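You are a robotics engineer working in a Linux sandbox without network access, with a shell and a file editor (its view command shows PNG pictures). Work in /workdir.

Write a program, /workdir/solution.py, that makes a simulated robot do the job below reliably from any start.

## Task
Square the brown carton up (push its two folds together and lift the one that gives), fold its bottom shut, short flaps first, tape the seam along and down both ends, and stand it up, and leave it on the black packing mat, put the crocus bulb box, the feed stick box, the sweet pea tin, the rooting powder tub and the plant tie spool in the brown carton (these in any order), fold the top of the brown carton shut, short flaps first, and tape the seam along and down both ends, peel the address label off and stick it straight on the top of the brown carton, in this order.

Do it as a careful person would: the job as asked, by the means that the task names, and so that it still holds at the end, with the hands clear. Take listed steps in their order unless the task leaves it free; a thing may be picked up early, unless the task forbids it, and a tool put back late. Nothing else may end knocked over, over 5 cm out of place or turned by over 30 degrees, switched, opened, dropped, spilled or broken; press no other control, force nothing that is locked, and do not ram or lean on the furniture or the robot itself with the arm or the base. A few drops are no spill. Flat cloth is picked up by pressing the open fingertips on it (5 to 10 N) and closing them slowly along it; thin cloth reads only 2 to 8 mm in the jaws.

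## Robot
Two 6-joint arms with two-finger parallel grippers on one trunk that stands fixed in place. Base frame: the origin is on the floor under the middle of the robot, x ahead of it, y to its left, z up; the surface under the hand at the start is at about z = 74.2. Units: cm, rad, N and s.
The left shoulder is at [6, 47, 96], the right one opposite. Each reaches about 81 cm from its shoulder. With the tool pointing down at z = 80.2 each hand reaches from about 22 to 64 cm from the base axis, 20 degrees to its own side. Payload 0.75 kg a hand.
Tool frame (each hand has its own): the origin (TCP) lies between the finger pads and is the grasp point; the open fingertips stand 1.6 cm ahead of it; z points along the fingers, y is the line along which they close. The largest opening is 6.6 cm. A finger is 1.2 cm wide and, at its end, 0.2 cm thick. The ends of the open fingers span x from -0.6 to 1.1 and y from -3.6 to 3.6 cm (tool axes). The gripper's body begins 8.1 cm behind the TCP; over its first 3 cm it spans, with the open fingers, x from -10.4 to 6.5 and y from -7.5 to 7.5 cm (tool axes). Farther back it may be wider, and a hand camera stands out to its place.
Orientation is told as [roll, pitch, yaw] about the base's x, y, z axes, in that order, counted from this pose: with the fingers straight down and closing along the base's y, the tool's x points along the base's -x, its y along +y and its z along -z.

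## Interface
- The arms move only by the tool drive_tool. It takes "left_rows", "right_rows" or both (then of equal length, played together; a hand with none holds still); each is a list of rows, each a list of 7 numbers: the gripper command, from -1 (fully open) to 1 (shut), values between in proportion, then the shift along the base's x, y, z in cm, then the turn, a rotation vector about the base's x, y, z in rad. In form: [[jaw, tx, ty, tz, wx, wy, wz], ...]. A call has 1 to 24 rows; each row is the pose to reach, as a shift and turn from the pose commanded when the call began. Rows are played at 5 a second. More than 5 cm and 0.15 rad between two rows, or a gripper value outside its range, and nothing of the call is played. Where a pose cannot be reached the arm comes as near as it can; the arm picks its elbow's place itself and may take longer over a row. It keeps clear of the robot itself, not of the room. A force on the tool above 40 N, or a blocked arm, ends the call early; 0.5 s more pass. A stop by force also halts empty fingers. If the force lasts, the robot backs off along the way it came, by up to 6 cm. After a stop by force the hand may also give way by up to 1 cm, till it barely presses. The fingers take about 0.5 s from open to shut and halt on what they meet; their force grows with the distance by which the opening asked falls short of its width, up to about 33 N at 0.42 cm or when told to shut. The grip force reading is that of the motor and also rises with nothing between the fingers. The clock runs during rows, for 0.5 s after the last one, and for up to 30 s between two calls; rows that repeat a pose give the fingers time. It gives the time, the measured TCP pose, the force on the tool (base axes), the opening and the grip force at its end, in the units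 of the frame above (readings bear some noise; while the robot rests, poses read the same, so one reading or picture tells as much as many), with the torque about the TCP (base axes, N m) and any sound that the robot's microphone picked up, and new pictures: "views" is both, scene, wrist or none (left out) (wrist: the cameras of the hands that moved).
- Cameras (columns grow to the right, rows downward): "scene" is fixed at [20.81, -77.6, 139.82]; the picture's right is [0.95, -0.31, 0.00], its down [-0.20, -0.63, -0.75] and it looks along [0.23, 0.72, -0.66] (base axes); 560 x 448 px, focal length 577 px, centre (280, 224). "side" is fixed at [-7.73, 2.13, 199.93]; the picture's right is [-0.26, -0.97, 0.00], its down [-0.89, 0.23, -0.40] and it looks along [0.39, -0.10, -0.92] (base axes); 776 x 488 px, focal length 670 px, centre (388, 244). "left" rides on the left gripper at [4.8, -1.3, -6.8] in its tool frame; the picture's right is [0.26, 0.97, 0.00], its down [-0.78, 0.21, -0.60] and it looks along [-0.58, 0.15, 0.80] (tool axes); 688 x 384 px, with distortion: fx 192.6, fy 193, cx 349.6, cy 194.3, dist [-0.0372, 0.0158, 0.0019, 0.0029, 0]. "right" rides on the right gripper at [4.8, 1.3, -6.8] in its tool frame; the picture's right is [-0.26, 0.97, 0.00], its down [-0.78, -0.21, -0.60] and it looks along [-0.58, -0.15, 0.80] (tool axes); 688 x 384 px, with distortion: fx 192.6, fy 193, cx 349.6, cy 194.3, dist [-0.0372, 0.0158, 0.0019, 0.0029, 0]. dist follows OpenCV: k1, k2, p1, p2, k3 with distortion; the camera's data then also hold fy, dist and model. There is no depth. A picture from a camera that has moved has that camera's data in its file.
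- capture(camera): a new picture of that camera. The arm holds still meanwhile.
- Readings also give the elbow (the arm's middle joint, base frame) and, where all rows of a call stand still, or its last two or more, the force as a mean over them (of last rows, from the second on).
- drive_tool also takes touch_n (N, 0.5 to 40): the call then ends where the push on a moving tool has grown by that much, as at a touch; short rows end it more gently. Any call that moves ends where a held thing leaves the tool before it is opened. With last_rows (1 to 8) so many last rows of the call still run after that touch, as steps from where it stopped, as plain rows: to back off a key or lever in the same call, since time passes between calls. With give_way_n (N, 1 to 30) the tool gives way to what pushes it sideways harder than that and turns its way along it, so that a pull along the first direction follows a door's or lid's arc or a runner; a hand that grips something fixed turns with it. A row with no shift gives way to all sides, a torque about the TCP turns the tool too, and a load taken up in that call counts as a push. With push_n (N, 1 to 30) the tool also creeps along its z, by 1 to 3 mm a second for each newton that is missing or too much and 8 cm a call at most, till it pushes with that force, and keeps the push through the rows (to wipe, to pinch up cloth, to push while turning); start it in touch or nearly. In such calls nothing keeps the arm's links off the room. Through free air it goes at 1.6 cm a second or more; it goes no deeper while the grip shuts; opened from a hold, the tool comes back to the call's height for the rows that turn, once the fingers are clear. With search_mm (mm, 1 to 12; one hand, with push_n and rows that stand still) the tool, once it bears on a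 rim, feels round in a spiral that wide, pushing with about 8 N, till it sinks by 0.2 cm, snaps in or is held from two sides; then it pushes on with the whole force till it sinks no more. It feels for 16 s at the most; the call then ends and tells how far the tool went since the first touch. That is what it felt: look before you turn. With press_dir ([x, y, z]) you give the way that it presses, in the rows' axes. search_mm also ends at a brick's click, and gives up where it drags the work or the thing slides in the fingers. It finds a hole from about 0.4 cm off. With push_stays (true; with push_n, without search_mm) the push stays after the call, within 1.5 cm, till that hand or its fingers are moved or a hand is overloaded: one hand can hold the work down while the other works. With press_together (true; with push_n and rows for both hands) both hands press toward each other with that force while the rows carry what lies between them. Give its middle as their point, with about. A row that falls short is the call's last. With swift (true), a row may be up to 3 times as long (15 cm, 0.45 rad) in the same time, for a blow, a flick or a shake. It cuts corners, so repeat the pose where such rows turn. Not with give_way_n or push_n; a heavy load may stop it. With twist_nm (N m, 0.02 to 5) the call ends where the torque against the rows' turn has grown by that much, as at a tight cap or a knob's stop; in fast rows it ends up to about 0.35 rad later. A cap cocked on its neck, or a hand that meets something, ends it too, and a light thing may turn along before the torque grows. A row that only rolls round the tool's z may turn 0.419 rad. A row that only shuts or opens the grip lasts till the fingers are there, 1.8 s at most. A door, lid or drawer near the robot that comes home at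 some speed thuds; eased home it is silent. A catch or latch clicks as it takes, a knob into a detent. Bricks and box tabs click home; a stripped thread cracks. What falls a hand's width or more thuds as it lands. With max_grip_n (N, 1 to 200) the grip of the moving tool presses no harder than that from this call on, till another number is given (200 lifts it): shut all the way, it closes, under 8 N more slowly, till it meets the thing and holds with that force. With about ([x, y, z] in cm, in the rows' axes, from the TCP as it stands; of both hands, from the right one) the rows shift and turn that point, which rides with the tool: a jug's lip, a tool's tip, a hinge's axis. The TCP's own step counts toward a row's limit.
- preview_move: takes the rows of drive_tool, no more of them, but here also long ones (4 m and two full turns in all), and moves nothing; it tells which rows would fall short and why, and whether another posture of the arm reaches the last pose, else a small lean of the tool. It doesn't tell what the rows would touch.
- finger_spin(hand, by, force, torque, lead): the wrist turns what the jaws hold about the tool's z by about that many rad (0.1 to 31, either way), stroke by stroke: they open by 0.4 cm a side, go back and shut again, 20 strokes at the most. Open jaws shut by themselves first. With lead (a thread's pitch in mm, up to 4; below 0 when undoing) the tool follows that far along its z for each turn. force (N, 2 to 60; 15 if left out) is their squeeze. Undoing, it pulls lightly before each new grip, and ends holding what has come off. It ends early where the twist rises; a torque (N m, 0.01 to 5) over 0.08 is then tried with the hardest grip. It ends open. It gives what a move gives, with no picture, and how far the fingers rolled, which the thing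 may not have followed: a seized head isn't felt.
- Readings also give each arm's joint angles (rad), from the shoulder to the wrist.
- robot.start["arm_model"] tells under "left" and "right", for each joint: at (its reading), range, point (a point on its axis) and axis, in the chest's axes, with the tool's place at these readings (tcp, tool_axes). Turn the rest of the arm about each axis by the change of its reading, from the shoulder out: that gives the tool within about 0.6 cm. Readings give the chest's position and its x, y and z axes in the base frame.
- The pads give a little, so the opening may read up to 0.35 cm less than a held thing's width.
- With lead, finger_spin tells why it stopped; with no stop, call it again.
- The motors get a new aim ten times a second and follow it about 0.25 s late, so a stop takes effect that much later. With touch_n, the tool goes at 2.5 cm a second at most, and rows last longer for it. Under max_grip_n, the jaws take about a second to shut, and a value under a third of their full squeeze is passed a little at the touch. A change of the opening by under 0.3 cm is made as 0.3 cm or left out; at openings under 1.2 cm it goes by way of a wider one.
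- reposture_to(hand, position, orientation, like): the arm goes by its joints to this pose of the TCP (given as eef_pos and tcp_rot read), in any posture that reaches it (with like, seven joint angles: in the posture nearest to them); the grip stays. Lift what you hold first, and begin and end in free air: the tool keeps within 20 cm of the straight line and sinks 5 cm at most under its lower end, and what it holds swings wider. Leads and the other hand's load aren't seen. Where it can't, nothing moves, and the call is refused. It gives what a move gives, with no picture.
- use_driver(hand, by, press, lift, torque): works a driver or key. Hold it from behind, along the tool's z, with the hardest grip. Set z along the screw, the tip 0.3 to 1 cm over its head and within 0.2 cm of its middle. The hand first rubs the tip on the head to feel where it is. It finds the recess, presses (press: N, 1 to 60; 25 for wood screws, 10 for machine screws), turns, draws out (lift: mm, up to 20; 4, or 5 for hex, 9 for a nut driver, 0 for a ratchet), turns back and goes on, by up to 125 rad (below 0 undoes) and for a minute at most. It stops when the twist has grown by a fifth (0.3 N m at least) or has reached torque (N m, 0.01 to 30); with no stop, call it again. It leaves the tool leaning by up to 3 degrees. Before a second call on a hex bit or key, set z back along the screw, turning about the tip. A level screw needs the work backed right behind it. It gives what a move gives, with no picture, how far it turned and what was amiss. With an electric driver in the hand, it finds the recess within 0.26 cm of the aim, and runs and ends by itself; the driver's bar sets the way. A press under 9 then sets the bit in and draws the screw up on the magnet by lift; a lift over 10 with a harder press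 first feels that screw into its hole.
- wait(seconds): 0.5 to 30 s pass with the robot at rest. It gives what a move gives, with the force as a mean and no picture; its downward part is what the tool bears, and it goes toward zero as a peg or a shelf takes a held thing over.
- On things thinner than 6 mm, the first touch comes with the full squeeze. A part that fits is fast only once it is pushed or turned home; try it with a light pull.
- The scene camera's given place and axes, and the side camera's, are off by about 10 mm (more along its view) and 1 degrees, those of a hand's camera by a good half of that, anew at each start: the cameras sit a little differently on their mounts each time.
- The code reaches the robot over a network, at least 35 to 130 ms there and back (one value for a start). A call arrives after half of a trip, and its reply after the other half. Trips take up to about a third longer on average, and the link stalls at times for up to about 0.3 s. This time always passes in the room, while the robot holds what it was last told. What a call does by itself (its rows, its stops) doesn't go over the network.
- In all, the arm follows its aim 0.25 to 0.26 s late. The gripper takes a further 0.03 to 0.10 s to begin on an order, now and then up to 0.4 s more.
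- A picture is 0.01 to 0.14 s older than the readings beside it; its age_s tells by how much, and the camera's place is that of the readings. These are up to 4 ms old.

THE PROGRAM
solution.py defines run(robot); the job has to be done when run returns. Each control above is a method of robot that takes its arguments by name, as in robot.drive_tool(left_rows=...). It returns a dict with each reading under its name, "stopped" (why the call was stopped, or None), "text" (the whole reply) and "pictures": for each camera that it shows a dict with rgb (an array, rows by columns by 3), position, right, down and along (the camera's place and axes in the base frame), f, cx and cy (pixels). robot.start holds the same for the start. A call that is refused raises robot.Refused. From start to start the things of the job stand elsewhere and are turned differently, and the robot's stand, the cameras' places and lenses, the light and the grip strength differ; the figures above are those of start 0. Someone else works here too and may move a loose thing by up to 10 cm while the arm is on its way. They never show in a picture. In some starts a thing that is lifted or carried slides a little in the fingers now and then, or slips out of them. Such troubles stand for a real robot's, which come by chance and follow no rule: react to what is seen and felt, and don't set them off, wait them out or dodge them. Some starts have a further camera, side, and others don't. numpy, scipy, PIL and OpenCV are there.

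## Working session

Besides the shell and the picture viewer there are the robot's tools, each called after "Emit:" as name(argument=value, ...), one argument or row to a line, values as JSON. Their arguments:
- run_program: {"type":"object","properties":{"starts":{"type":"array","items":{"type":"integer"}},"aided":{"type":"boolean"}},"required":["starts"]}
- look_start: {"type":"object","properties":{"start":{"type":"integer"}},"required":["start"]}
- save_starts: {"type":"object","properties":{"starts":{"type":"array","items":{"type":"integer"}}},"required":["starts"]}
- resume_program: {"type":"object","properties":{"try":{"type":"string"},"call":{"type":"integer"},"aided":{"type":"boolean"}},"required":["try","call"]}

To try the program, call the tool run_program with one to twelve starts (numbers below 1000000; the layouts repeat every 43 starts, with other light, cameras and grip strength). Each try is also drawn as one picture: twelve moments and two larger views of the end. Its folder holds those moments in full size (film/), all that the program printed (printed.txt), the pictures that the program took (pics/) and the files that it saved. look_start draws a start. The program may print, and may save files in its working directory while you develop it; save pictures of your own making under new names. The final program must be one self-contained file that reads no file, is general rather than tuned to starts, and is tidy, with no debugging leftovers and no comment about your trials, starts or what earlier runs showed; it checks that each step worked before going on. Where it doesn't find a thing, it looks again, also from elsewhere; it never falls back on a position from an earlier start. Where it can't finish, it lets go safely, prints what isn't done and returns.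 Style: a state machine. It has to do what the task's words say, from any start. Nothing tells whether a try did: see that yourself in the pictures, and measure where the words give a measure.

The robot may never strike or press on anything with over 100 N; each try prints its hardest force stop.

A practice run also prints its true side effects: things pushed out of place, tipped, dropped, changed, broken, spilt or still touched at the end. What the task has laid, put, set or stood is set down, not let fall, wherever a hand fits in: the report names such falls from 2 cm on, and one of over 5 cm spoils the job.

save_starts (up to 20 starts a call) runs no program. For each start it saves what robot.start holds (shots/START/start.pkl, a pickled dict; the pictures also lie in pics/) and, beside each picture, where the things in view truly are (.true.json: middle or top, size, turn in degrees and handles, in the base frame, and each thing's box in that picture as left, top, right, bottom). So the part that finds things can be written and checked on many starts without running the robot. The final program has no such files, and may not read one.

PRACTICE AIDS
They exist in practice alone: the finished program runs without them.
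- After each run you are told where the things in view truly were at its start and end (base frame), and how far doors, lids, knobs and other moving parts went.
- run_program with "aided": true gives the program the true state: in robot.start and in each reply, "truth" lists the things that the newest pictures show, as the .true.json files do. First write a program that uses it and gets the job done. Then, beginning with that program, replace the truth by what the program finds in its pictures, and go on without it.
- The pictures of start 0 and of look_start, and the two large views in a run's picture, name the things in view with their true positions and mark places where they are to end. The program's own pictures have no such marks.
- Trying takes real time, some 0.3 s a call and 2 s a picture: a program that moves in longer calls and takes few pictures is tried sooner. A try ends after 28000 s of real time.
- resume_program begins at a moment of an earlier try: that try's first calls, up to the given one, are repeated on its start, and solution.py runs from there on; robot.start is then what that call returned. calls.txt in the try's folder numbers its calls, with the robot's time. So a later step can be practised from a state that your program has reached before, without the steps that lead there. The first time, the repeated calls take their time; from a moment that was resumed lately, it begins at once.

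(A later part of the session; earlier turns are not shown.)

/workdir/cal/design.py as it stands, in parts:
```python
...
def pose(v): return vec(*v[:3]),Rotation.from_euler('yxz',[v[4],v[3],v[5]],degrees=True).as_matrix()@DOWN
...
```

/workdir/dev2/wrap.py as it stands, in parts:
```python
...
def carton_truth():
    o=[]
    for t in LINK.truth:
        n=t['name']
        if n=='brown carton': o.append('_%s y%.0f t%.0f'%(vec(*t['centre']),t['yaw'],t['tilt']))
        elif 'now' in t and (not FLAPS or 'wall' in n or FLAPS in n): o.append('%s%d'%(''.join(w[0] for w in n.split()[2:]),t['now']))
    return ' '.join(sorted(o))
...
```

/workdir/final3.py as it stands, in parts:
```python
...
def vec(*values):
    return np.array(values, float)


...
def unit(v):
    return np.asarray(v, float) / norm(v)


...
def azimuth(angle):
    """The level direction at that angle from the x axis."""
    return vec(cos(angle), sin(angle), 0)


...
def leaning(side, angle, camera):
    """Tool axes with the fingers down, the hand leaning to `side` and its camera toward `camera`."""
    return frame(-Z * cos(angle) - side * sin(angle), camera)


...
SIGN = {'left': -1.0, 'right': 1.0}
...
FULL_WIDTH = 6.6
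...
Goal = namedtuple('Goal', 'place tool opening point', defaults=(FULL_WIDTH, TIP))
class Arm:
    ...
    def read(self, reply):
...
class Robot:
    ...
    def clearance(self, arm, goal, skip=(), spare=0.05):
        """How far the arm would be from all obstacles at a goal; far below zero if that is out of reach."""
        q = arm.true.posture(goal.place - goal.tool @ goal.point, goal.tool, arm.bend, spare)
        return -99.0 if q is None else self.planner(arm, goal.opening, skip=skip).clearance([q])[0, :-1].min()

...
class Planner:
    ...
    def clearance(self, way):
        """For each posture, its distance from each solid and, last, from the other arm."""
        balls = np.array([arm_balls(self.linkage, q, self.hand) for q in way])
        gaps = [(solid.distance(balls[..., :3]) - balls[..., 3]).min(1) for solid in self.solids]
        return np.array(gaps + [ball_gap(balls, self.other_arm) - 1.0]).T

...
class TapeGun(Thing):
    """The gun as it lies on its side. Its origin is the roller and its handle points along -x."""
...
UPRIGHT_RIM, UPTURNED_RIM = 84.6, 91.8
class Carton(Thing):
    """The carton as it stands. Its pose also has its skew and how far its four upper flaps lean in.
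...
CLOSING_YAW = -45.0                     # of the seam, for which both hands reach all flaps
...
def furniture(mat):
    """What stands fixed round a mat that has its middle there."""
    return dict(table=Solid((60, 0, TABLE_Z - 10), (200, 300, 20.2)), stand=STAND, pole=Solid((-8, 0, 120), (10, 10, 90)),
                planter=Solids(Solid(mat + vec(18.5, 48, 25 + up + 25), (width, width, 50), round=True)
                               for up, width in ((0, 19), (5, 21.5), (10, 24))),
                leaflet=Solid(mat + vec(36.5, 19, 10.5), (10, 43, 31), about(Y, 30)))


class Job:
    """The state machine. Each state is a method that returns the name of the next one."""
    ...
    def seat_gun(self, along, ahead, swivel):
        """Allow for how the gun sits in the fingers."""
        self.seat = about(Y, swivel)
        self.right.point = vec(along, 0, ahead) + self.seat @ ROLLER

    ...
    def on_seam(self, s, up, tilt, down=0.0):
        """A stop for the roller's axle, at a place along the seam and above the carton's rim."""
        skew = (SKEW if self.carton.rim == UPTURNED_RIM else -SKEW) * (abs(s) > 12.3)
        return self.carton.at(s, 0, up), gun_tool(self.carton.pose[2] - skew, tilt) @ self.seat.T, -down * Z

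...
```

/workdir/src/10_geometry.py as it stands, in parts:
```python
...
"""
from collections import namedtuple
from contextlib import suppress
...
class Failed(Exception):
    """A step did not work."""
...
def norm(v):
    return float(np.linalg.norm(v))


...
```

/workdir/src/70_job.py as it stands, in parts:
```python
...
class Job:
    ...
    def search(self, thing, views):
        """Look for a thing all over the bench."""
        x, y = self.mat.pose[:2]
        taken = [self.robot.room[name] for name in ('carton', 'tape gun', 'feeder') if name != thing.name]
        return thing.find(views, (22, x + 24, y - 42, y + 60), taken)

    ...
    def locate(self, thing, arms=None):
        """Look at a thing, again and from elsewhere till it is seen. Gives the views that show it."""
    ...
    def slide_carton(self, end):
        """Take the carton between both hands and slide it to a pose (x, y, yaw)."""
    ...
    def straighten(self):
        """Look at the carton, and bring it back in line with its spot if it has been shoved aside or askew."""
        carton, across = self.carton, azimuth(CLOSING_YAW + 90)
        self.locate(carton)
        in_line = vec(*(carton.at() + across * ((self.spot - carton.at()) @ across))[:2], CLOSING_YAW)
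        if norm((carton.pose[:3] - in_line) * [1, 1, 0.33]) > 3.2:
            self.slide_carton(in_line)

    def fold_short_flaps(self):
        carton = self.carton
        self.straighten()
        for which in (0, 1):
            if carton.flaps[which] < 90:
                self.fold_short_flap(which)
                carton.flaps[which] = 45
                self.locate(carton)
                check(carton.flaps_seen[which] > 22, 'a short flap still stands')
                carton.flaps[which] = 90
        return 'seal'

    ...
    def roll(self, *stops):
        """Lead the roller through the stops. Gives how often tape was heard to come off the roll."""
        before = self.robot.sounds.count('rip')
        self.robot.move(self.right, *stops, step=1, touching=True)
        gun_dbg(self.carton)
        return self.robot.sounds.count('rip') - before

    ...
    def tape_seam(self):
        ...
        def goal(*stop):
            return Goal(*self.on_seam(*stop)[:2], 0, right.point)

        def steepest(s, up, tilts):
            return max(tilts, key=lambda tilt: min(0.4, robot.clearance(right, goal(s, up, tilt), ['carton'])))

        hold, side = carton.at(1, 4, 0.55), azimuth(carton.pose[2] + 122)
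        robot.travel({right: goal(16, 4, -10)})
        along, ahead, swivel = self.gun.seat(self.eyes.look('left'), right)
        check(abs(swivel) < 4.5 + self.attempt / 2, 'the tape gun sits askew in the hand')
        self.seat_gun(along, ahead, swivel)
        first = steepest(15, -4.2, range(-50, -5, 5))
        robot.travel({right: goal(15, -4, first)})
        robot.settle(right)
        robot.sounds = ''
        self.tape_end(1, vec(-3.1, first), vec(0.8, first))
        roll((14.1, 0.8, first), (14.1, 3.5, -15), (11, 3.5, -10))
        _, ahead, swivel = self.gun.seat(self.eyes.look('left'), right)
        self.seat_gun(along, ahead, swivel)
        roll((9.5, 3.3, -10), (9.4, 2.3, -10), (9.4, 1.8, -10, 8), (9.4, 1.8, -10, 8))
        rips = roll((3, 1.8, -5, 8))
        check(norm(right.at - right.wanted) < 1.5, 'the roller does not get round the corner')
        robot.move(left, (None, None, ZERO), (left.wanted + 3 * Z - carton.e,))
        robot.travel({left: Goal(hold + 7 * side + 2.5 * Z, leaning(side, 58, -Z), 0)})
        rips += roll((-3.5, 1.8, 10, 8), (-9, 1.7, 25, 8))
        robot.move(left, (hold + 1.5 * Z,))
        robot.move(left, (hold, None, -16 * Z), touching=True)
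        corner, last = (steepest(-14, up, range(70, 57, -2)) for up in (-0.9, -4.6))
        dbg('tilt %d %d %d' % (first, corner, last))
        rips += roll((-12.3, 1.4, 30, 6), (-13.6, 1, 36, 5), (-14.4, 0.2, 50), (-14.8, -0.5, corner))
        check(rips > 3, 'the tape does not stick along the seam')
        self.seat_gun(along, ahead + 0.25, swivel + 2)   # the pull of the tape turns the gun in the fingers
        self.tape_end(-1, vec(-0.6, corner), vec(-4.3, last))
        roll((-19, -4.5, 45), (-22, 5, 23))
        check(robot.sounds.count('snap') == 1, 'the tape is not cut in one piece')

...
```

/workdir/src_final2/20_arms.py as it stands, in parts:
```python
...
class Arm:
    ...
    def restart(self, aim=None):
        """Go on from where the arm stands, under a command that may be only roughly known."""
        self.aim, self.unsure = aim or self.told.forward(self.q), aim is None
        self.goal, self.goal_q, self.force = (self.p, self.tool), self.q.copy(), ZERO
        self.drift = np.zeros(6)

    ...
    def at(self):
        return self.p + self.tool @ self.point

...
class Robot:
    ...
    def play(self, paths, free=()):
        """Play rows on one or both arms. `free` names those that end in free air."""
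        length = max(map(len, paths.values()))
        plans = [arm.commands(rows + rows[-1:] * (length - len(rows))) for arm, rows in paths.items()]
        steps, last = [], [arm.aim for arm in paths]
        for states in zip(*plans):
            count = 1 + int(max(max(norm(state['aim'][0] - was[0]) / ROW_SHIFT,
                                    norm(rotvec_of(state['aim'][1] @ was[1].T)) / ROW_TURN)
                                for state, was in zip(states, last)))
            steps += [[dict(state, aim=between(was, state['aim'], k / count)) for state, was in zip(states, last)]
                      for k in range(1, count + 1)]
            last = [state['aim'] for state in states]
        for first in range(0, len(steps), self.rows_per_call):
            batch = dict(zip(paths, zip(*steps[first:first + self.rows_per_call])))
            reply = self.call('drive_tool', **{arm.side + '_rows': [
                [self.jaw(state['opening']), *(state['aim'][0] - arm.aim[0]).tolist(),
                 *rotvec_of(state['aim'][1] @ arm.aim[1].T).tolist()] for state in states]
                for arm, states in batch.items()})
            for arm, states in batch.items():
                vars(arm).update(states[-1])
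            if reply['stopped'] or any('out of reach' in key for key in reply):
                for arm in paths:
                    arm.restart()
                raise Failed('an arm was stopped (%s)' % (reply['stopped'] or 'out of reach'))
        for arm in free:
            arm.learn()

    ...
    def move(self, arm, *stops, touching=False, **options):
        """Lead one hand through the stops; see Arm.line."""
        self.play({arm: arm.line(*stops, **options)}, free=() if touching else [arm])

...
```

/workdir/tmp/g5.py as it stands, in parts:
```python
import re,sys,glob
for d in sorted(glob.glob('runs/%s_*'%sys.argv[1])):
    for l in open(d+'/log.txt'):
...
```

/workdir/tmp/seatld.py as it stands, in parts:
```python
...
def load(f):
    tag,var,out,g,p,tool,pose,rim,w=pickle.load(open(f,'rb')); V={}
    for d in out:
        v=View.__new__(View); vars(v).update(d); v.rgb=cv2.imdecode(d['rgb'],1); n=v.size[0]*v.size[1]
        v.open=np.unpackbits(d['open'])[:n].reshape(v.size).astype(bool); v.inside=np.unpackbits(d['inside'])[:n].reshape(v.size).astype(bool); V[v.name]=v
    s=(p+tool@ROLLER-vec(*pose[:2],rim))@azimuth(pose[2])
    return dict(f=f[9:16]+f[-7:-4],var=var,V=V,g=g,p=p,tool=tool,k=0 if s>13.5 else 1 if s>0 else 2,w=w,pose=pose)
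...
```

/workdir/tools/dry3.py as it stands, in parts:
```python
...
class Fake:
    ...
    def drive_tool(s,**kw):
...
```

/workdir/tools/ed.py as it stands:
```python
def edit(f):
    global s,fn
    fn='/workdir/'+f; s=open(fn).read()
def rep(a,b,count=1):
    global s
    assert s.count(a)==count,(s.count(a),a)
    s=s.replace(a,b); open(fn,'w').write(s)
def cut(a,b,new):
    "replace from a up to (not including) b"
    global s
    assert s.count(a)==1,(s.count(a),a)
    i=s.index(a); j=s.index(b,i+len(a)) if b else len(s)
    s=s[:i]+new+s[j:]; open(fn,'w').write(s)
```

```bash
cd /workdir; grep -n -B1 -A6 "^class Failed\|^class Unreach" src/10_geometry.py; grep -n "STAND" src/*.py | head; sed -n 266,292p src/70_job.py; grep -h -A1 -E "^==.* (seal|fold_short_flaps)" runs/210_*/log.txt runs/20[0-2]_*/log.txt | grep "see carton" | awk '{print $4,$5,$6,$7}' | tr '\n' ';' | cut -c1-1500
```

```text
20-
21:class Failed(Exception):
22-    """A step did not work."""
23-
24-
25:class Unreachable(Failed):
26-    """An arm has no way to a pose."""
27-
28-
29-def check(condition, trouble):
30-    if not condition:
31-        raise Failed(trouble)
src/40_cameras.py:4:STAND = Solid((0, 0, 76), (41, 120, 12))
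src/40_cameras.py:51:        self.cover(hidden, STAND.corners())
src/70_job.py:48:    return dict(table=Solid((60, 0, TABLE_Z - 10), (200, 300, 20.2)), stand=STAND, pole=Solid((-8, 0, 120), (10, 10, 90)),
    def stand_on_top(self):
        """Take the tube by a bottom flap and stand it on its top flaps."""
        robot, right, tube = self.robot, self.right, self.carton
        if self.attempt:
            self.locate(tube)
        along, across = tube.axes.T[:2]
        grip, tool = tube.back_wall - 5.4 * along, frame(along, -across)
        robot.travel({self.left: survey_goal(self.left, *SURVEY[-1]),
                      right: Goal(grip - 10.5 * along + 2.2 * Z, tool, 6, ZERO)})
        robot.move(right, (grip - 4 * along + 2 * Z,), (grip - 2 * along,), (grip,), step=2)
        robot.settle(right)
        robot.set_opening(right, 0, rows=2)
        dbg('gripped')
        check(0.1 < right.width < 0.8, 'the bottom flap is not in the hand')
        carton = Carton(UPTURNED_RIM, (*self.spot[:2], CLOSING_YAW, 90 - tube.pose[3], 0, 0, 0, 0))
        end = carton.at(-7.7 * sin(carton.pose[3]), -7.7, 0.35)
        robot.move(right, (grip + 7 * Z,), (at_height(grip, 102) + 2 * Y, about(across, 35) @ tool),
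                   (at_height(end, 102), frame(-Z, -carton.e)), (end + 2 * Z,), step=2.5)
        robot.move(right, (end + 0.7 * Z,), step=1)
        robot.move(right, (end - 0.1 * Z,), step=0.5, touching=True)
        dbg('down')
        robot.set_opening(right, 3.3, rows=2)
        robot.shift(right, 11 * Z)
        self.carton = carton
        self.note(carton)
        return 'fold_short_flaps'

[ 39.9 -11.6 -44.4;[ 37.8 -14.4 -45.9;[ 37.9 -13.6 -49.9;[ 37.8 -9.8 -45.5;[ 38.5 -9. -50.5;[ 40.5 -11.2 -45.1;[ 40.9 -10.6 -50.5;[ 41.2 -10.2 -45.7;[ 40.2 -11.5 -44.5;[ 41.8 -9.1 -50.7;[ 40. -9.8 -45.;[ 39.4 -10.3 -46.2;[ 41. -8.8 -51.2;[ 40.1 -12.2 -45.3;[ 39.8 -12.8 -44.3;[ 40.2 -11.3 -49.6;[ 37.6 -14.1 -45.5;[ 37. -15.1 -44.8;[ 38.2 -13.4 -49.3;[ 40.6 -10.2 -45.4;[ 40.8 -9.4 -49.8;[ 40. -10.4 -45.4;[ 39.5 -11.3 -45.7;[ 40.5 -9.2 -50.6;[ 40.3 -10. -44.4;[ 40.6 -9.6 -49.;[ 37.6 -10. -44.8;[ 36.7 -11.3 -42.7;[ 38.2 -9.4 -49.2;[ 37.7 -10.4 -48.1;[ 37.5 -9.8 -45.;[ 36.4 -11. -44.5;[ 38.5 -9.3 -51.;[ 37.7 -10. -45.3;[ 36.8 -11.2 -43.9;[ 38.4 -9.1 -50.1;[ 38.2 -9.3 -52.5;[ 38. -13.2 -45.1;[ 36.9 -14.2 -44.6;[ 38.3 -12.5 -48.8;[ 37.7 -12.3 -51.9;[ 40.1 -10.1 -44.6;[ 40.4 -9. -50.5;[ 39.7 -9.9 -49.1;
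```

```bash
cd /workdir; cat > tmp/reach2.py <<'EOF'
import pickle,types,glob
exec(open('final3.py').read())
np.set_printoptions(suppress=True,linewidth=200,precision=1)
st=pickle.load(open(sorted(glob.glob('shots/*/start.pkl'))[0],'rb'))
class L: start=st; Refused=Exception
J=Job(L); robot=J.robot
robot.room=furniture(vec(38.5,-12,74))
for rim in (UPRIGHT_RIM,UPTURNED_RIM):
 for spot in ((37.5,-10),(37.5,-14),(40,-11.5)):
  row=[]
  for d in (-10,-8,-6,-4,0,4,6,8):
    c=J.carton=Carton(rim,(*(vec(*spot,0)+d*azimuth(-45))[:2],-45,0,90,90,50,50))
    def on_wall(arm,out,up):
        x,y,yaw=c.pose[:3]
        along, side = azimuth(yaw), azimuth(yaw - 90 * SIGN[arm.side])
        lean = np.interp(yaw, (CLOSING_YAW, 15), (34, 18))
        return (vec(x, y, c.rim - 2.5 + up) + (8.4 + out) * side - 4 * along, leaning(unit(side - along), lean, side) if arm is J.left else leaning(side, 26, side))
    cl=[min(robot.clearance(a,Goal(*on_wall(a,o,u),0 if a is J.left else FULL_WIDTH),spare=0.012) for o,u in ((0,0),(3,4),(5,6))) for a in robot.arms]
    J.right.goal_q[4]*=-1; J.seat_gun(0,-2,2)
    t=[tilt for tilt in range(70,40,-2) if robot.clearance(J.right,Goal(*J.on_seam(-14,-4.6,tilt)[:2],0,J.right.point),['carton'])>0.4][:1]
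    t0=[tilt for tilt in range(-50,-5,5) if robot.clearance(J.right,Goal(*J.on_seam(15,-4.2,tilt)[:2],0,J.right.point),['carton'])>0.4][:1]
    J.right.goal_q[4]*=-1
    row.append('%d:%s%s%s'%(d,np.round(cl).astype(int),t,t0))
  print(rim,spot,*row)
EOF
python3 tmp/reach2.py
```

```text
84.6 (37.5, -10) -10:[8 0][42][-50] -8:[8 0][50][-50] -6:[8 1][58][-50] -4:[8 2][66][-50] 0:[8 4][66][-50] 4:[8 6][66][-50] 6:[8 8][66][-50] 8:[8 8][66][-50]
84.6 (37.5, -14) -10:[8 0][42][-50] -8:[8 0][50][-50] -6:[8 1][58][-50] -4:[8 2][66][-50] 0:[8 4][66][-50] 4:[8 6][66][-50] 6:[8 8][66][-50] 8:[-99   8][66][-50]
84.6 (40, -11.5) -10:[8 0][56][-50] -8:[8 2][66][-50] -6:[8 3][66][-50] -4:[8 4][66][-50] 0:[8 6][66][-50] 4:[8 8][66][-50] 6:[8 8][66][-50] 8:[-99   8][66][-50]
91.8 (37.5, -10) -10:[9 7][][-50] -8:[9 7][48][-50] -6:[9 7][58][-50] -4:[9 8][68][-50] 0:[9 9][70][-50] 4:[10 11][70][-50] 6:[10 12][70][-50] 8:[-99  13][70][-50]
91.8 (37.5, -14) -10:[12  7][][-50] -8:[12  7][48][-50] -6:[12  7][58][-50] -4:[12  8][68][-50] 0:[12  9][70][-50] 4:[12 11][70][-50] 6:[-99  12][70][-50] 8:[-99  13][70][-50]
91.8 (40, -11.5) -10:[8 7][54][-50] -8:[8 8][66][-50] -6:[8 8][70][-50] -4:[9 9][70][-50] 0:[ 9 11][70][-50] 4:[ 9 13][70][-50] 6:[-99  14][70][-50] 8:[-99  15][70][-50]
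```

```bash
cd /workdir; cat > solution.py <<'EOF'
def run(robot):
    def show(r): print({k:v for k,v in r.items() if k in ('right_eef_pos','stopped') or 'reach' in k})
    r=robot.drive_tool(right_rows=[[-1,-k*0.9,0,-k*0.2,0,0,0] for k in range(1,20)]); show(r)
    r=robot.drive_tool(right_rows=[[-1,0,0,-k*1.,0,0,0] for k in range(1,22)],touch_n=8); show(r); print(r['text'][:1500])
    r=robot.drive_tool(right_rows=[[-1,0,0,0,0,0,0]]*2); show(r)
    r=robot.drive_tool(right_rows=[[-1,0,0,k,0,0,0] for k in range(1,11)]); show(r)
EOF
```

```text
(no output)
```

Emit:
run_program(
  starts=[0],
  aided=true,
)

```text
start 0: the program ran to its end; ended at 16 s after 4 calls; force stops 0; side effects: none; picture: runs/217_start0/film.png
truly, at the start (base frame, cm): brown carton middle [38.5, -14.5, 74.4], turned -90.0 degrees; black packing mat top [38.5, -22.0, 74.2], turned 90.0 degrees; crocus bulb box middle [30.7, 15.2, 76.0], turned -66.0 degrees; brown carton inside top [34.0, -14.5, 82.0], turned -90.0 degrees; feed stick box middle [43.2, 7.0, 75.2], turned 80.0 degrees; sweet pea tin middle [52.8, 13.8, 75.1], turned -177.0 degrees; rooting powder tub middle [55.6, 5.7, 76.0], turned -179.0 degrees; plant tie spool middle [54.8, -19.5, 76.2], turned -24.0 degrees; address label middle [61.5, -32.0, 81.5], turned -90.0 degrees; hanging planter middle [57.0, 26.0, 121.1], turned 90.0 degrees; brown carton back wall middle [38.5, -29.5, 75.3], turned to 178.0 degrees (shut 90.0, open 0.0); brown carton back bottom flap middle [29.6, -29.5, 75.3], turned to 0.0 degrees (shut 90.0, open 0.0); brown carton left wall middle [38.5, -11.0, 75.0], turned to 2.0 degrees (shut 90.0, open 0.0); brown carton front bottom flap middle [29.6, -14.5, 74.4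], turned to 0.0 degrees (shut 90.0, open 0.0); brown carton left bottom flap middle [30.0, -11.0, 75.0], turned to 0.0 degrees (shut 90.0, open 0.0); brown carton right wall middle [38.5, -33.0, 74.6], turned to 2.0 degrees (shut 90.0, open 0.0)
truly, at the end (base frame, cm): brown carton middle [38.5, -14.5, 74.4], turned -90.0 degrees; black packing mat top [38.5, -22.0, 74.2], turned 90.0 degrees; crocus bulb box middle [30.7, 15.2, 76.0], turned -66.0 degrees; brown carton inside top [34.0, -14.5, 82.0], turned -90.0 degrees; feed stick box middle [43.2, 7.0, 75.2], turned 80.0 degrees; sweet pea tin middle [52.8, 13.8, 75.1], turned -177.0 degrees; rooting powder tub middle [55.6, 5.7, 76.0], turned -179.0 degrees; plant tie spool middle [54.8, -19.5, 76.2], turned -24.0 degrees; address label middle [61.5, -32.0, 81.5], turned -90.0 degrees; brown carton back bottom flap middle [29.6, -29.5, 75.3], turned to 0.0 degrees (shut 90.0, open 0.0); brown carton front bottom flap middle [29.6, -14.5, 74.4], turned to 0.0 degrees (shut 90.0, open 0.0); brown carton left bottom flap middle [30.0, -11.0, 75.0], turned to 0.0 degrees (shut 90.0, open 0.0); brown carton right bottom flap middle [30.0, -33.0, 74.6], turned to -0.0 degrees (shut 90.0, open 0.0); brown carton back wall middle [38.5, -29.5, 75.3], turned to 178.0 degrees (shut 90.0, open 0.0); brown carton left wall middle [38.5, -11.0, 75.0], turned to 2.0 degrees (shut 90.0, open 0.0); hanging planter middle [57.0, 26.0, 121.1], turned 90.0 degrees
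truly, parts that move: brown carton back wall turns from 90 (shut) to 0 (open) degrees: 178 at the start, 178 to 178 on the way, 178 at the end; brown carton back bottom flap turns from 90 (shut) to 0 (open) degrees: 0 at the start, 0 to 0 on the way, 0 at the end; brown carton left wall turns from 90 (shut) to 0 (open) degrees: 2 at the start, 2 to 2 on the way, 2 at the end; brown carton front bottom flap turns from 90 (shut) to 0 (open) degrees: 0 at the start, 0 to 0 on the way, 0 at the end; brown carton left bottom flap turns from 90 (shut) to 0 (open) degrees: 0 at the start, 0 to 0 on the way, 0 at the end; brown carton right wall turns from 90 (shut) to 0 (open) degrees: 2 at the start, 2 to 2 on the way, 2 at the end; brown carton right bottom flap turns from 90 (shut) to 0 (open) degrees: -0 at the start, -0 to -0 on the way, -0 at the end
{'stopped': None, 'right_eef_pos': [19.1, -21.3, 100.4]}
{'stopped': None, 'right_eef_pos': [18.97, -21.39, 83.71], 'right hand out of reach, approached as far as the arm can': "row 18 (row 18: the arm would meet the robot's body; short by 0.8 cm and 0.0 rad)"}
clock: 12.1
left_eef_pos: [34.15, 8.68, 98.44]
left_tcp_rot: [0.018, 0.018, -0.003]
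left_contact_force: [-0.5, -0.1, 0.2]
left_ft_torque: [0.04, 0.0, 0.04]
left_gripper_width: 6.61
left_gripper_force: 0.1
left_joint angles: [0.935, 0.438, 0.0, 1.208, 0.005, 1.522, 0.93]
left_elbow: [16.7, 32.39, 120.58]
right_eef_pos: [18.97, -21.39, 83.71]
right_tcp_rot: [-0.005, 0.002, 0.002]
right_contact_force: [1.0, 0.3, 3.4]
right_ft_torque: [-0.1, 0.02, 0.03]
right_gripper_width: 6.61
right_gripper_force: 0.1
right_joint angles: [1.101, 0.077, 0.0, 2.307, 0.0, 0.764, 1.1]
right_elbow: [9.69, -39.69, 125.5]
right hand out of reach, approached as far as the arm can: row 18 (row 18: the arm would meet the robot's body; short by 0.8 cm and 0.0 rad)
right joints allow a turn about the tool's z of: [0.0, 0.0]
chest position: [0.0, 0.0, 96.01]
chest axes: [[1.0, 0.0, 0.0], [0.0, 1.0, 0.0], [0.0, 0.0, 1.0]]
{'stopped': None, 'right_eef_pos': [18.97, -21.39, 83.68]}
{'stopped': None, 'right_eef_pos': [18.65, -21.79, 92.76]}
```

```bash
cd /workdir; cat > tmp/e.py <<'EOF'
exec(open('tools/ed.py').read()); edit('src/10_geometry.py')
rep('''def check(condition, trouble):''','''class FellShort(Failed):
    """An arm stopped short of a pose, to keep clear of the robot itself."""


def check(condition, trouble):''')
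rep("from collections import namedtuple","import re\nfrom collections import namedtuple")
edit('src/20_arms.py')
rep('''            for arm, states in batch.items():
                vars(arm).update(states[-1])
            if reply['stopped'] or any('out of reach' in key for key in reply):
                for arm in paths:
                    arm.restart()
                raise Failed('an arm was stopped (%s)' % (reply['stopped'] or 'out of reach'))
''','''            short_rows = [int(re.search(r'\\d+', reply[key])[0]) for key in reply if 'out of reach' in key]
            for arm, states in batch.items():
                vars(arm).update(states[min(short_rows, default=0) - 1])
                if reply['stopped'] or short_rows:
                    arm.restart(None if reply['stopped'] else arm.aim)
                    arm.unsure = True
            check(not reply['stopped'], 'an arm was stopped (%s)' % reply['stopped'])
            if short_rows:
                raise FellShort('an arm fell short of its way')
''')
edit('src/70_job.py')
rep('''        self.robot.move(self.right, *stops, step=1, touching=True)
''','''        with suppress(FellShort):       # low over the robot's stand; the checks on the tape tell if it went far enough
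            self.robot.move(self.right, *stops, step=1, touching=True)
''')
rep('''        def steepest(s, up, tilts):
            return max(tilts, key=lambda tilt: min(0.4, robot.clearance(right, goal(s, up, tilt), ['carton'])))
''','''        def steepest(s, up, tilts, room):
            return max(tilts, key=lambda tilt: min(room, robot.clearance(right, goal(s, up, tilt), ['carton'])))
''')
rep("steepest(15, -4.2, range(-50, -5, 5))","steepest(15, -4.2, range(-50, -5, 5), 0.4)")
rep("steepest(-14, up, range(70, 57, -2)) for up","steepest(-14, up, range(70, 57, -2), 0.9) for up")
cut('''        """Look at the carton, and bring it back in line''','''    def fold_short_flaps(self):''','''        """Look at the carton, and bring it back to its spot if it has been shoved far aside, along or askew."""
        carton, along = self.carton, azimuth(CLOSING_YAW)
        self.locate(carton)
        in_line = vec(*(self.spot + along * np.clip((carton.at() - self.spot) @ along, -1, 2))[:2], CLOSING_YAW)
        if norm((carton.pose[:3] - in_line) * [1, 1, 0.33]) > 3.2:
            self.slide_carton(in_line)

''')
EOF
python3 tmp/e.py; cat tools/ed.py; sed -n 312,326p src/70_job.py; sed -n 1,16p src/10_geometry.py; grep -n -B3 -A3 "def learn" -A9 src/20_arms.py
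```

```text
def edit(f):
    global s,fn
    fn='/workdir/'+f; s=open(fn).read()
def rep(a,b,count=1):
    global s
    assert s.count(a)==count,(s.count(a),a)
    s=s.replace(a,b); open(fn,'w').write(s)
def cut(a,b,new):
    "replace from a up to (not including) b"
    global s
    assert s.count(a)==1,(s.count(a),a)
    i=s.index(a); j=s.index(b,i+len(a)) if b else len(s)
    s=s[:i]+new+s[j:]; open(fn,'w').write(s)
        check(norm((carton.pose[:3] - end) * [0.8, 1, 0.2]) < 3.5, 'the carton did not slide along')

    def straighten(self):
        """Look at the carton, and bring it back to its spot if it has been shoved far aside, along or askew."""
        carton, along = self.carton, azimuth(CLOSING_YAW)
        self.locate(carton)
        in_line = vec(*(self.spot + along * np.clip((carton.at() - self.spot) @ along, -1, 2))[:2], CLOSING_YAW)
        if norm((carton.pose[:3] - in_line) * [1, 1, 0.33]) > 3.2:
            self.slide_carton(in_line)

    def fold_short_flaps(self):
        carton = self.carton
        self.straighten()
        for which in (0, 1):
            if carton.flaps[which] < 90:
"""Set up a flat carton, tape its bottom, pack it, tape its top and label it, with two arms.

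Units are cm, N and s. Angles are in degrees, except those of the joints and rotation vectors.
The file goes from geometry over arm control and vision to the state machine of the job.
"""
import re
from collections import namedtuple
from contextlib import suppress
from itertools import chain, product

import cv2
import numpy as np
from scipy.spatial.transform import Rotation

# ---------------------------------------------------------------------------- geometry

54-        true.axes = rotation(change[9:]) @ true.axes
55-        (self.p, self.tool), self.goal = true.forward(self.q), true.forward(self.goal_q)
56-
57:    def learn(self):
58-        """Put down to the model whatever the arm, resting in free air, is off its goal."""
59-        error = self.q - self.goal_q
60-        if self.unsure:
61-            self.aim = self.told.forward(self.told.inverse(*self.aim, self.q) + error)
62-        else:
63-            self.bias = self.bias + error
64-        self.goal_q, self.unsure = self.q.copy(), False
65-
66-    @property
```

```bash
cd /workdir; cat > tmp/e.py <<'EOF'
exec(open('tools/ed.py').read()); edit('src/20_arms.py')
rep('''                    arm.restart(None if reply['stopped'] else arm.aim)
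''','''                    arm.restart(None if reply['stopped'] or norm(arm.at - arm.wanted) > 2.5 else arm.aim)
''')
edit('src/70_job.py')
rep("along * np.clip((carton.at() - self.spot) @ along, -1, 2))","along * max(-1, (carton.at() - self.spot) @ along))")
rep("if it has been shoved far aside, along or askew.","if it has been shoved aside, askew or toward the robot.")
EOF
python3 tmp/e.py; sed -n 524,704p src/70_job.py
```

```text
    # ------------------------------------------------------------------------ the goods

    def grips(self, arm, thing, place, need, pitches=PITCHES, rolls=(0,), skip=()):
        """The ways (turn, pitch, roll) for a hand to come down astride a thing there with room to spare, handiest first."""
        ahead = heading(place[:2] - arm.true.shoulder[:2]) - place[2]
        turns = sorted((0, 180) if thing.period else ahead + np.arange(0, 360, 30), key=lambda turn: abs(wrap(turn - ahead)))
        for roll, pitch, turn in product(rolls if thing.period else (0,), pitches, turns):
            tip, tool = astride(thing, place, turn, pitch, roll)[:2]
            if all(self.robot.clearance(arm, Goal(tip + up * Z, tool), (thing.name, *skip), 0.05 if need else 0.02) > need
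                   for up in (0.6, HOVER)):
                yield turn, pitch, roll

    def plan(self, arm, thing, places):
        """A grip on the thing, and the first of the places where it can be set down with that grip; or None."""
        for need in (0.9, 0.4, 0):
            tried = set()
            for grip in self.grips(arm, thing, thing.place, need, rolls=ROLLS):
                for place in () if grip[1] in tried else places:
                    for release in self.grips(arm, thing, place, need, grip[1:2]):
                        return grip, place, release
                tried.add(grip[1])

    def hover_over(self, arm, thing, grip):
        """Bring the hand over a thing, with its camera looking at a slant, and see that the thing is still there."""
        robot, before = self.robot, thing.pose
        tip, tool = astride(thing, thing.place, *grip)[:2]
        aside = max(0, 3 + 0.15 * grip[1]) * np.cross(tool[:, 1], -Z)
        goals = [Goal(tip + HOVER * Z + share * aside, tool) for share in (1, 0.5, 0)]
        robot.travel({arm: next((goal for goal in goals if robot.clearance(arm, goal) > 0.8), goals[-1])})
        views = self.eyes.look(arm.side)
        others = [name for name in self.eyes.mounts if name != arm.side]
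        if not (thing.track(views) or thing.track(views + self.eyes.look(*others), judge=max)):
            self.look_for(thing)
            raise Failed('the %s is not where it was' % thing.name)
        self.note(thing)
        check(norm((thing.pose - before) * [1, 1, 0.1]) < 2.5, 'the %s has moved' % thing.name)

    def pick_up(self, arm, thing, grip):
        """Look at the thing from just above, take it and lift it."""
        robot = self.robot
        self.hover_over(arm, thing, grip)
        tip, tool = astride(thing, thing.place, *grip)[:2]
        robot.move(arm, (tip + 4 * Z, tool), (tip + 3 * Z,))
        robot.settle(arm)
        robot.move(arm, (tip,), step=1)
        robot.settle(arm, within=0.35, times=1)
        good_dbg('astride %s' % (grip,), arm, thing)
        check(arm.at[2] - tip[2] < 1, 'a finger has landed on the %s' % thing.name)
        if grip[2]:
            robot.move(arm, (tip - 0.03 * abs(grip[2]) * Z,), touching=True)
        robot.set_opening(arm, 0, rows=2)
        self.in_hand = arm, thing, (tip, tool)
        self.check_grip()
        del robot.room[thing.name]
        ends = np.outer([-1, 0, 1], np.cross(tool[:, 1], Z)) * (thing.size[0] - thing.size[1]) / 2
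        arm.carried = np.c_[(thing.centre + ends - tip) @ tool + TIP, np.full(3, thing.size[1] / 2 + 0.2)]
        robot.move(arm, (tip + HOVER * Z,), step=2)
        good_dbg('lifted', arm, thing)

    def check_grip(self):
        arm, thing, _ = self.in_hand
        check(-0.8 < arm.width - thing.size[1] < 0.6, 'the %s is not in the hand' % thing.name)

    def set_down(self, tip, tool, up=HOVER, width=None):
        """Carry the thing in the hand to above its place, lower it, let go and draw back."""
        robot, (arm, thing, _) = self.robot, self.in_hand
        robot.travel({arm: Goal(tip + up * Z, tool, 0)}, speed=0.8)
        if width is None:
            self.check_grip()
        robot.move(arm, (tip + 2.5 * Z,), step=2.5)
        robot.settle(arm)
        robot.move(arm, (tip + 0.1 * Z,), step=0.8, touching=True)
        good_dbg('set', arm, thing)
        if width is None:
            self.check_grip()
            check(arm.at[2] - tip[2] < 2, 'the %s does not go down to its place' % thing.name)
        robot.set_opening(arm, min(FULL_WIDTH, arm.width + 1.2), rows=2)
        self.in_hand = None
        arm.empty_hand()
        robot.move(arm, (tip + 3 * Z - 1.5 * tool[:, 1] * tool[2, 1],), step=1.5, touching=True)
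        robot.move(arm, (tip + up * Z,), opening=FULL_WIDTH)
        good_dbg('left', arm, thing)

    def bring(self, arm, thing, places):
        """Move a thing to the first of the places that will do. False if the arm has no way to."""
        plan = self.plan(arm, thing, places)
        if plan:
            grip, place, release = plan
            self.park(self.robot.other(arm))
            self.pick_up(arm, thing, grip)
            self.set_down(*astride(thing, place, *release)[:2])
            thing.pose, thing.base = place[:3], place[3]
            self.note(thing)
        return bool(plan)

    def look_for(self, thing):
        """Look all over the bench for one of the goods."""
        robot, views = self.robot, []
        for pose in (SURVEY[k] for k in (7, 4, 0, 5, 3, 1)):
            goals = {arm: survey_goal(arm, *pose) for arm in robot.arms}
            robot.travel({arm: goal for arm, goal in goals.items() if robot.clearance(arm, goal) > 2})
            views += self.eyes.look(*(SIGN if views else self.eyes.mounts))
            for thing.base in sorted({thing.base, TABLE_Z}, reverse=True) if len(views) > 5 else ():
                if self.see(thing, views):
                    return
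        raise Failed('the %s is not to be seen' % thing.name)

    def keep_out(self):
        """Where no goods may stand: round the carton's spot, and where goods pass from hand to hand."""
        return [Solid(at_height(self.spot, TABLE_Z), (33, 33, 20), round=True),
                Solid(self.stage, (13, 13, 20), round=True)]

    def is_in_the_way(self, thing):
        robot, zones = self.robot, self.keep_out()[:1 if thing is self.goods[0] else 2]
        if any(thing.solid().distance(at_height(zone.centre, thing.centre[2])) < zone.half[0] for zone in zones):
            return True
        others = [name for name in robot.room if name != thing.name]
        left, carton = self.left, self.carton
        if carton.flat and max(robot.clearance(left, self.at_fold(left, carton.pose, 0, 0.9, lean), others)
                               for lean in (2, 14)) < -0.2:
            return True
        robot.room['open carton'] = Carton(UPRIGHT_RIM, (*self.spot[:2], CLOSING_YAW, 0, 0, 0, SPLAYED, SPLAYED)).solid()
        loose = [other.name for other in self.goods]
        hemmed_in = not any(self.grips(left, thing, thing.place, 0.3, rolls=ROLLS[:3], skip=loose))
        del robot.room['open carton']
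        return hemmed_in

    def free_places(self, thing, shunned):
        """Places to the left of the mat that are clear of everything and far from the shunned things, the nearest first."""
        x, y = self.mat.pose[:2]
        solids = Solids(self.keep_out() + [other.solid() for other in self.goods if other is not thing]
                        + [Solid(other.centre, (2 * NEAR - 10, 2 * NEAR - 10, 20), round=True) for other in shunned])
        places = [vec(px, py, heading(vec(px, py) - self.left.true.shoulder[:2]), TABLE_Z)
                  for px in np.arange(x - 9, x + 19, 3) for py in np.arange(max(y + 31, 12), 50, 3)]
        places = [place for place in places if solids.distance(at_height(place, TABLE_Z + 1)) > thing.size[0] / 2 + 3.5]
        return sorted(places, key=lambda place: norm(place[:2] - thing.pose[:2]))

    def move_aside(self, thing, shunned=()):
        """Bring a thing to a free place; the right hand passes it on by way of the flat carton."""
        x, y = self.carton.pose[:2]
        return (self.bring(self.left, thing, self.free_places(thing, shunned))
                or self.carton.flat and thing.base == TABLE_Z
                and self.bring(self.right, thing, [vec(x - 3, min(y + 12, 0), yaw, MAT_Z + 1.1) for yaw in (90, 60)]))

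    def clear_round(self, thing):
        """Move aside one of the goods that hem a thing in."""
        gaps = {other: norm(other.centre - thing.centre) for other in self.goods if other is not thing}
        check(any(self.move_aside(other, [thing]) for other in sorted(gaps, key=gaps.get) if gaps[other] < NEAR),
              'no hand gets at the %s' % thing.name)

    def make_room(self):
        """Move aside the goods that will be in the way, or that no hand will get at once the carton stands."""
        in_the_way = sorted(filter(self.is_in_the_way, self.goods), key=lambda thing: (-thing.base, -thing.pose[1]))
        if not in_the_way:
            return 'square_up' if self.carton.flat else 'pack'
        if not any(map(self.move_aside, in_the_way)):
            self.clear_round(in_the_way[0])
        return 'make_room'

    def pack(self):
        """Put the next of the goods into the carton: the left hand brings it near, the right one puts it in."""
        right, carton, thing = self.right, self.carton, self.goods[0]
        pitches = (-15, -10, -20, -5, -25)
        grip = next(self.grips(right, thing, thing.place, 0.3, pitches), None)
        if grip is None:
            places = [vec(*(self.stage[:2] + way), yaw, TABLE_Z)
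                      for way in product((0, 2), (0, 2, -2, 4)) for yaw in (65, 50, 80)]
            places = [place for place in places if any(self.grips(right, thing, place, 0.9, pitches))]
            if not self.bring(self.left, thing, places):
                self.clear_round(thing)
            return 'pack'
        self.straighten()
        self.park(self.left)
        self.pick_up(right, thing, grip)
        across, up, roll = SLOTS[thing.name]
        slot = vec(*carton.at(0, across)[:2], carton.pose[2], FLOOR_Z + up)
        self.set_down(*astride(thing, slot, 0, grip[1], roll)[:2], up=20 - up)
        self.goods.pop(0)
        return 'pack' if self.goods else 'fold_short_flaps'
```

```bash
cd /workdir; sed -n 1,21p tmp/look.py > tmp/look2.py; cat >> tmp/look2.py <<'EOF'
_fl=Job.fold_long_flaps
def fold_long_flaps(self):
    _fl(self); L=self.left; print('#%d held'%LINK.n,L.at-L.wanted,carton_truth())
Job.fold_long_flaps=fold_long_flaps
_seat=TapeGun.seat
def seat(views,arm):
    r=_seat(views,arm); print('#%d seat L%.1f x%.1f z%.1f w%.2f'%(LINK.n,-r[2],r[0],r[1],arm.width)); return r
TapeGun.seat=staticmethod(seat)
_step=Job.step
def step(self,state):
    global TRIES
    TRIES=4 if state=='seal' else 8
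    return _step(self,state)
Job.step=step
EOF
tail -25 tmp/look2.py | head -12; ./mk SIDE=1 QUIET=1 tmp/look2.py
```

```text
        except Failed as e: print('no view',e); ims.append(np.zeros((300,300,3),np.uint8)); continue
        v=self.eyes.look(arm.side)[0]
        u,w=v.pixels(t[None])[0].astype(int); im=cv2.copyMakeBorder(v.rgb[:,:,::-1].copy(),200,200,200,200,0)
        ims.append(cv2.resize(im[w+115:w+285,u+115:u+285],(300,300),interpolation=cv2.INTER_CUBIC))
    cv2.imwrite(name,np.hstack(ims))
_ct=Job.check_tape
def check_tape(self):
    nxt=_ct(self); x_ends(self,'ends_%s.png'%{'turn_over':'bottom','slide_over':'top','seal':'short%d'%LINK.n}[nxt]); return nxt
Job.check_tape=check_tape
def x_seal(self):
    self.attempt=0
_fl=Job.fold_long_flaps
```

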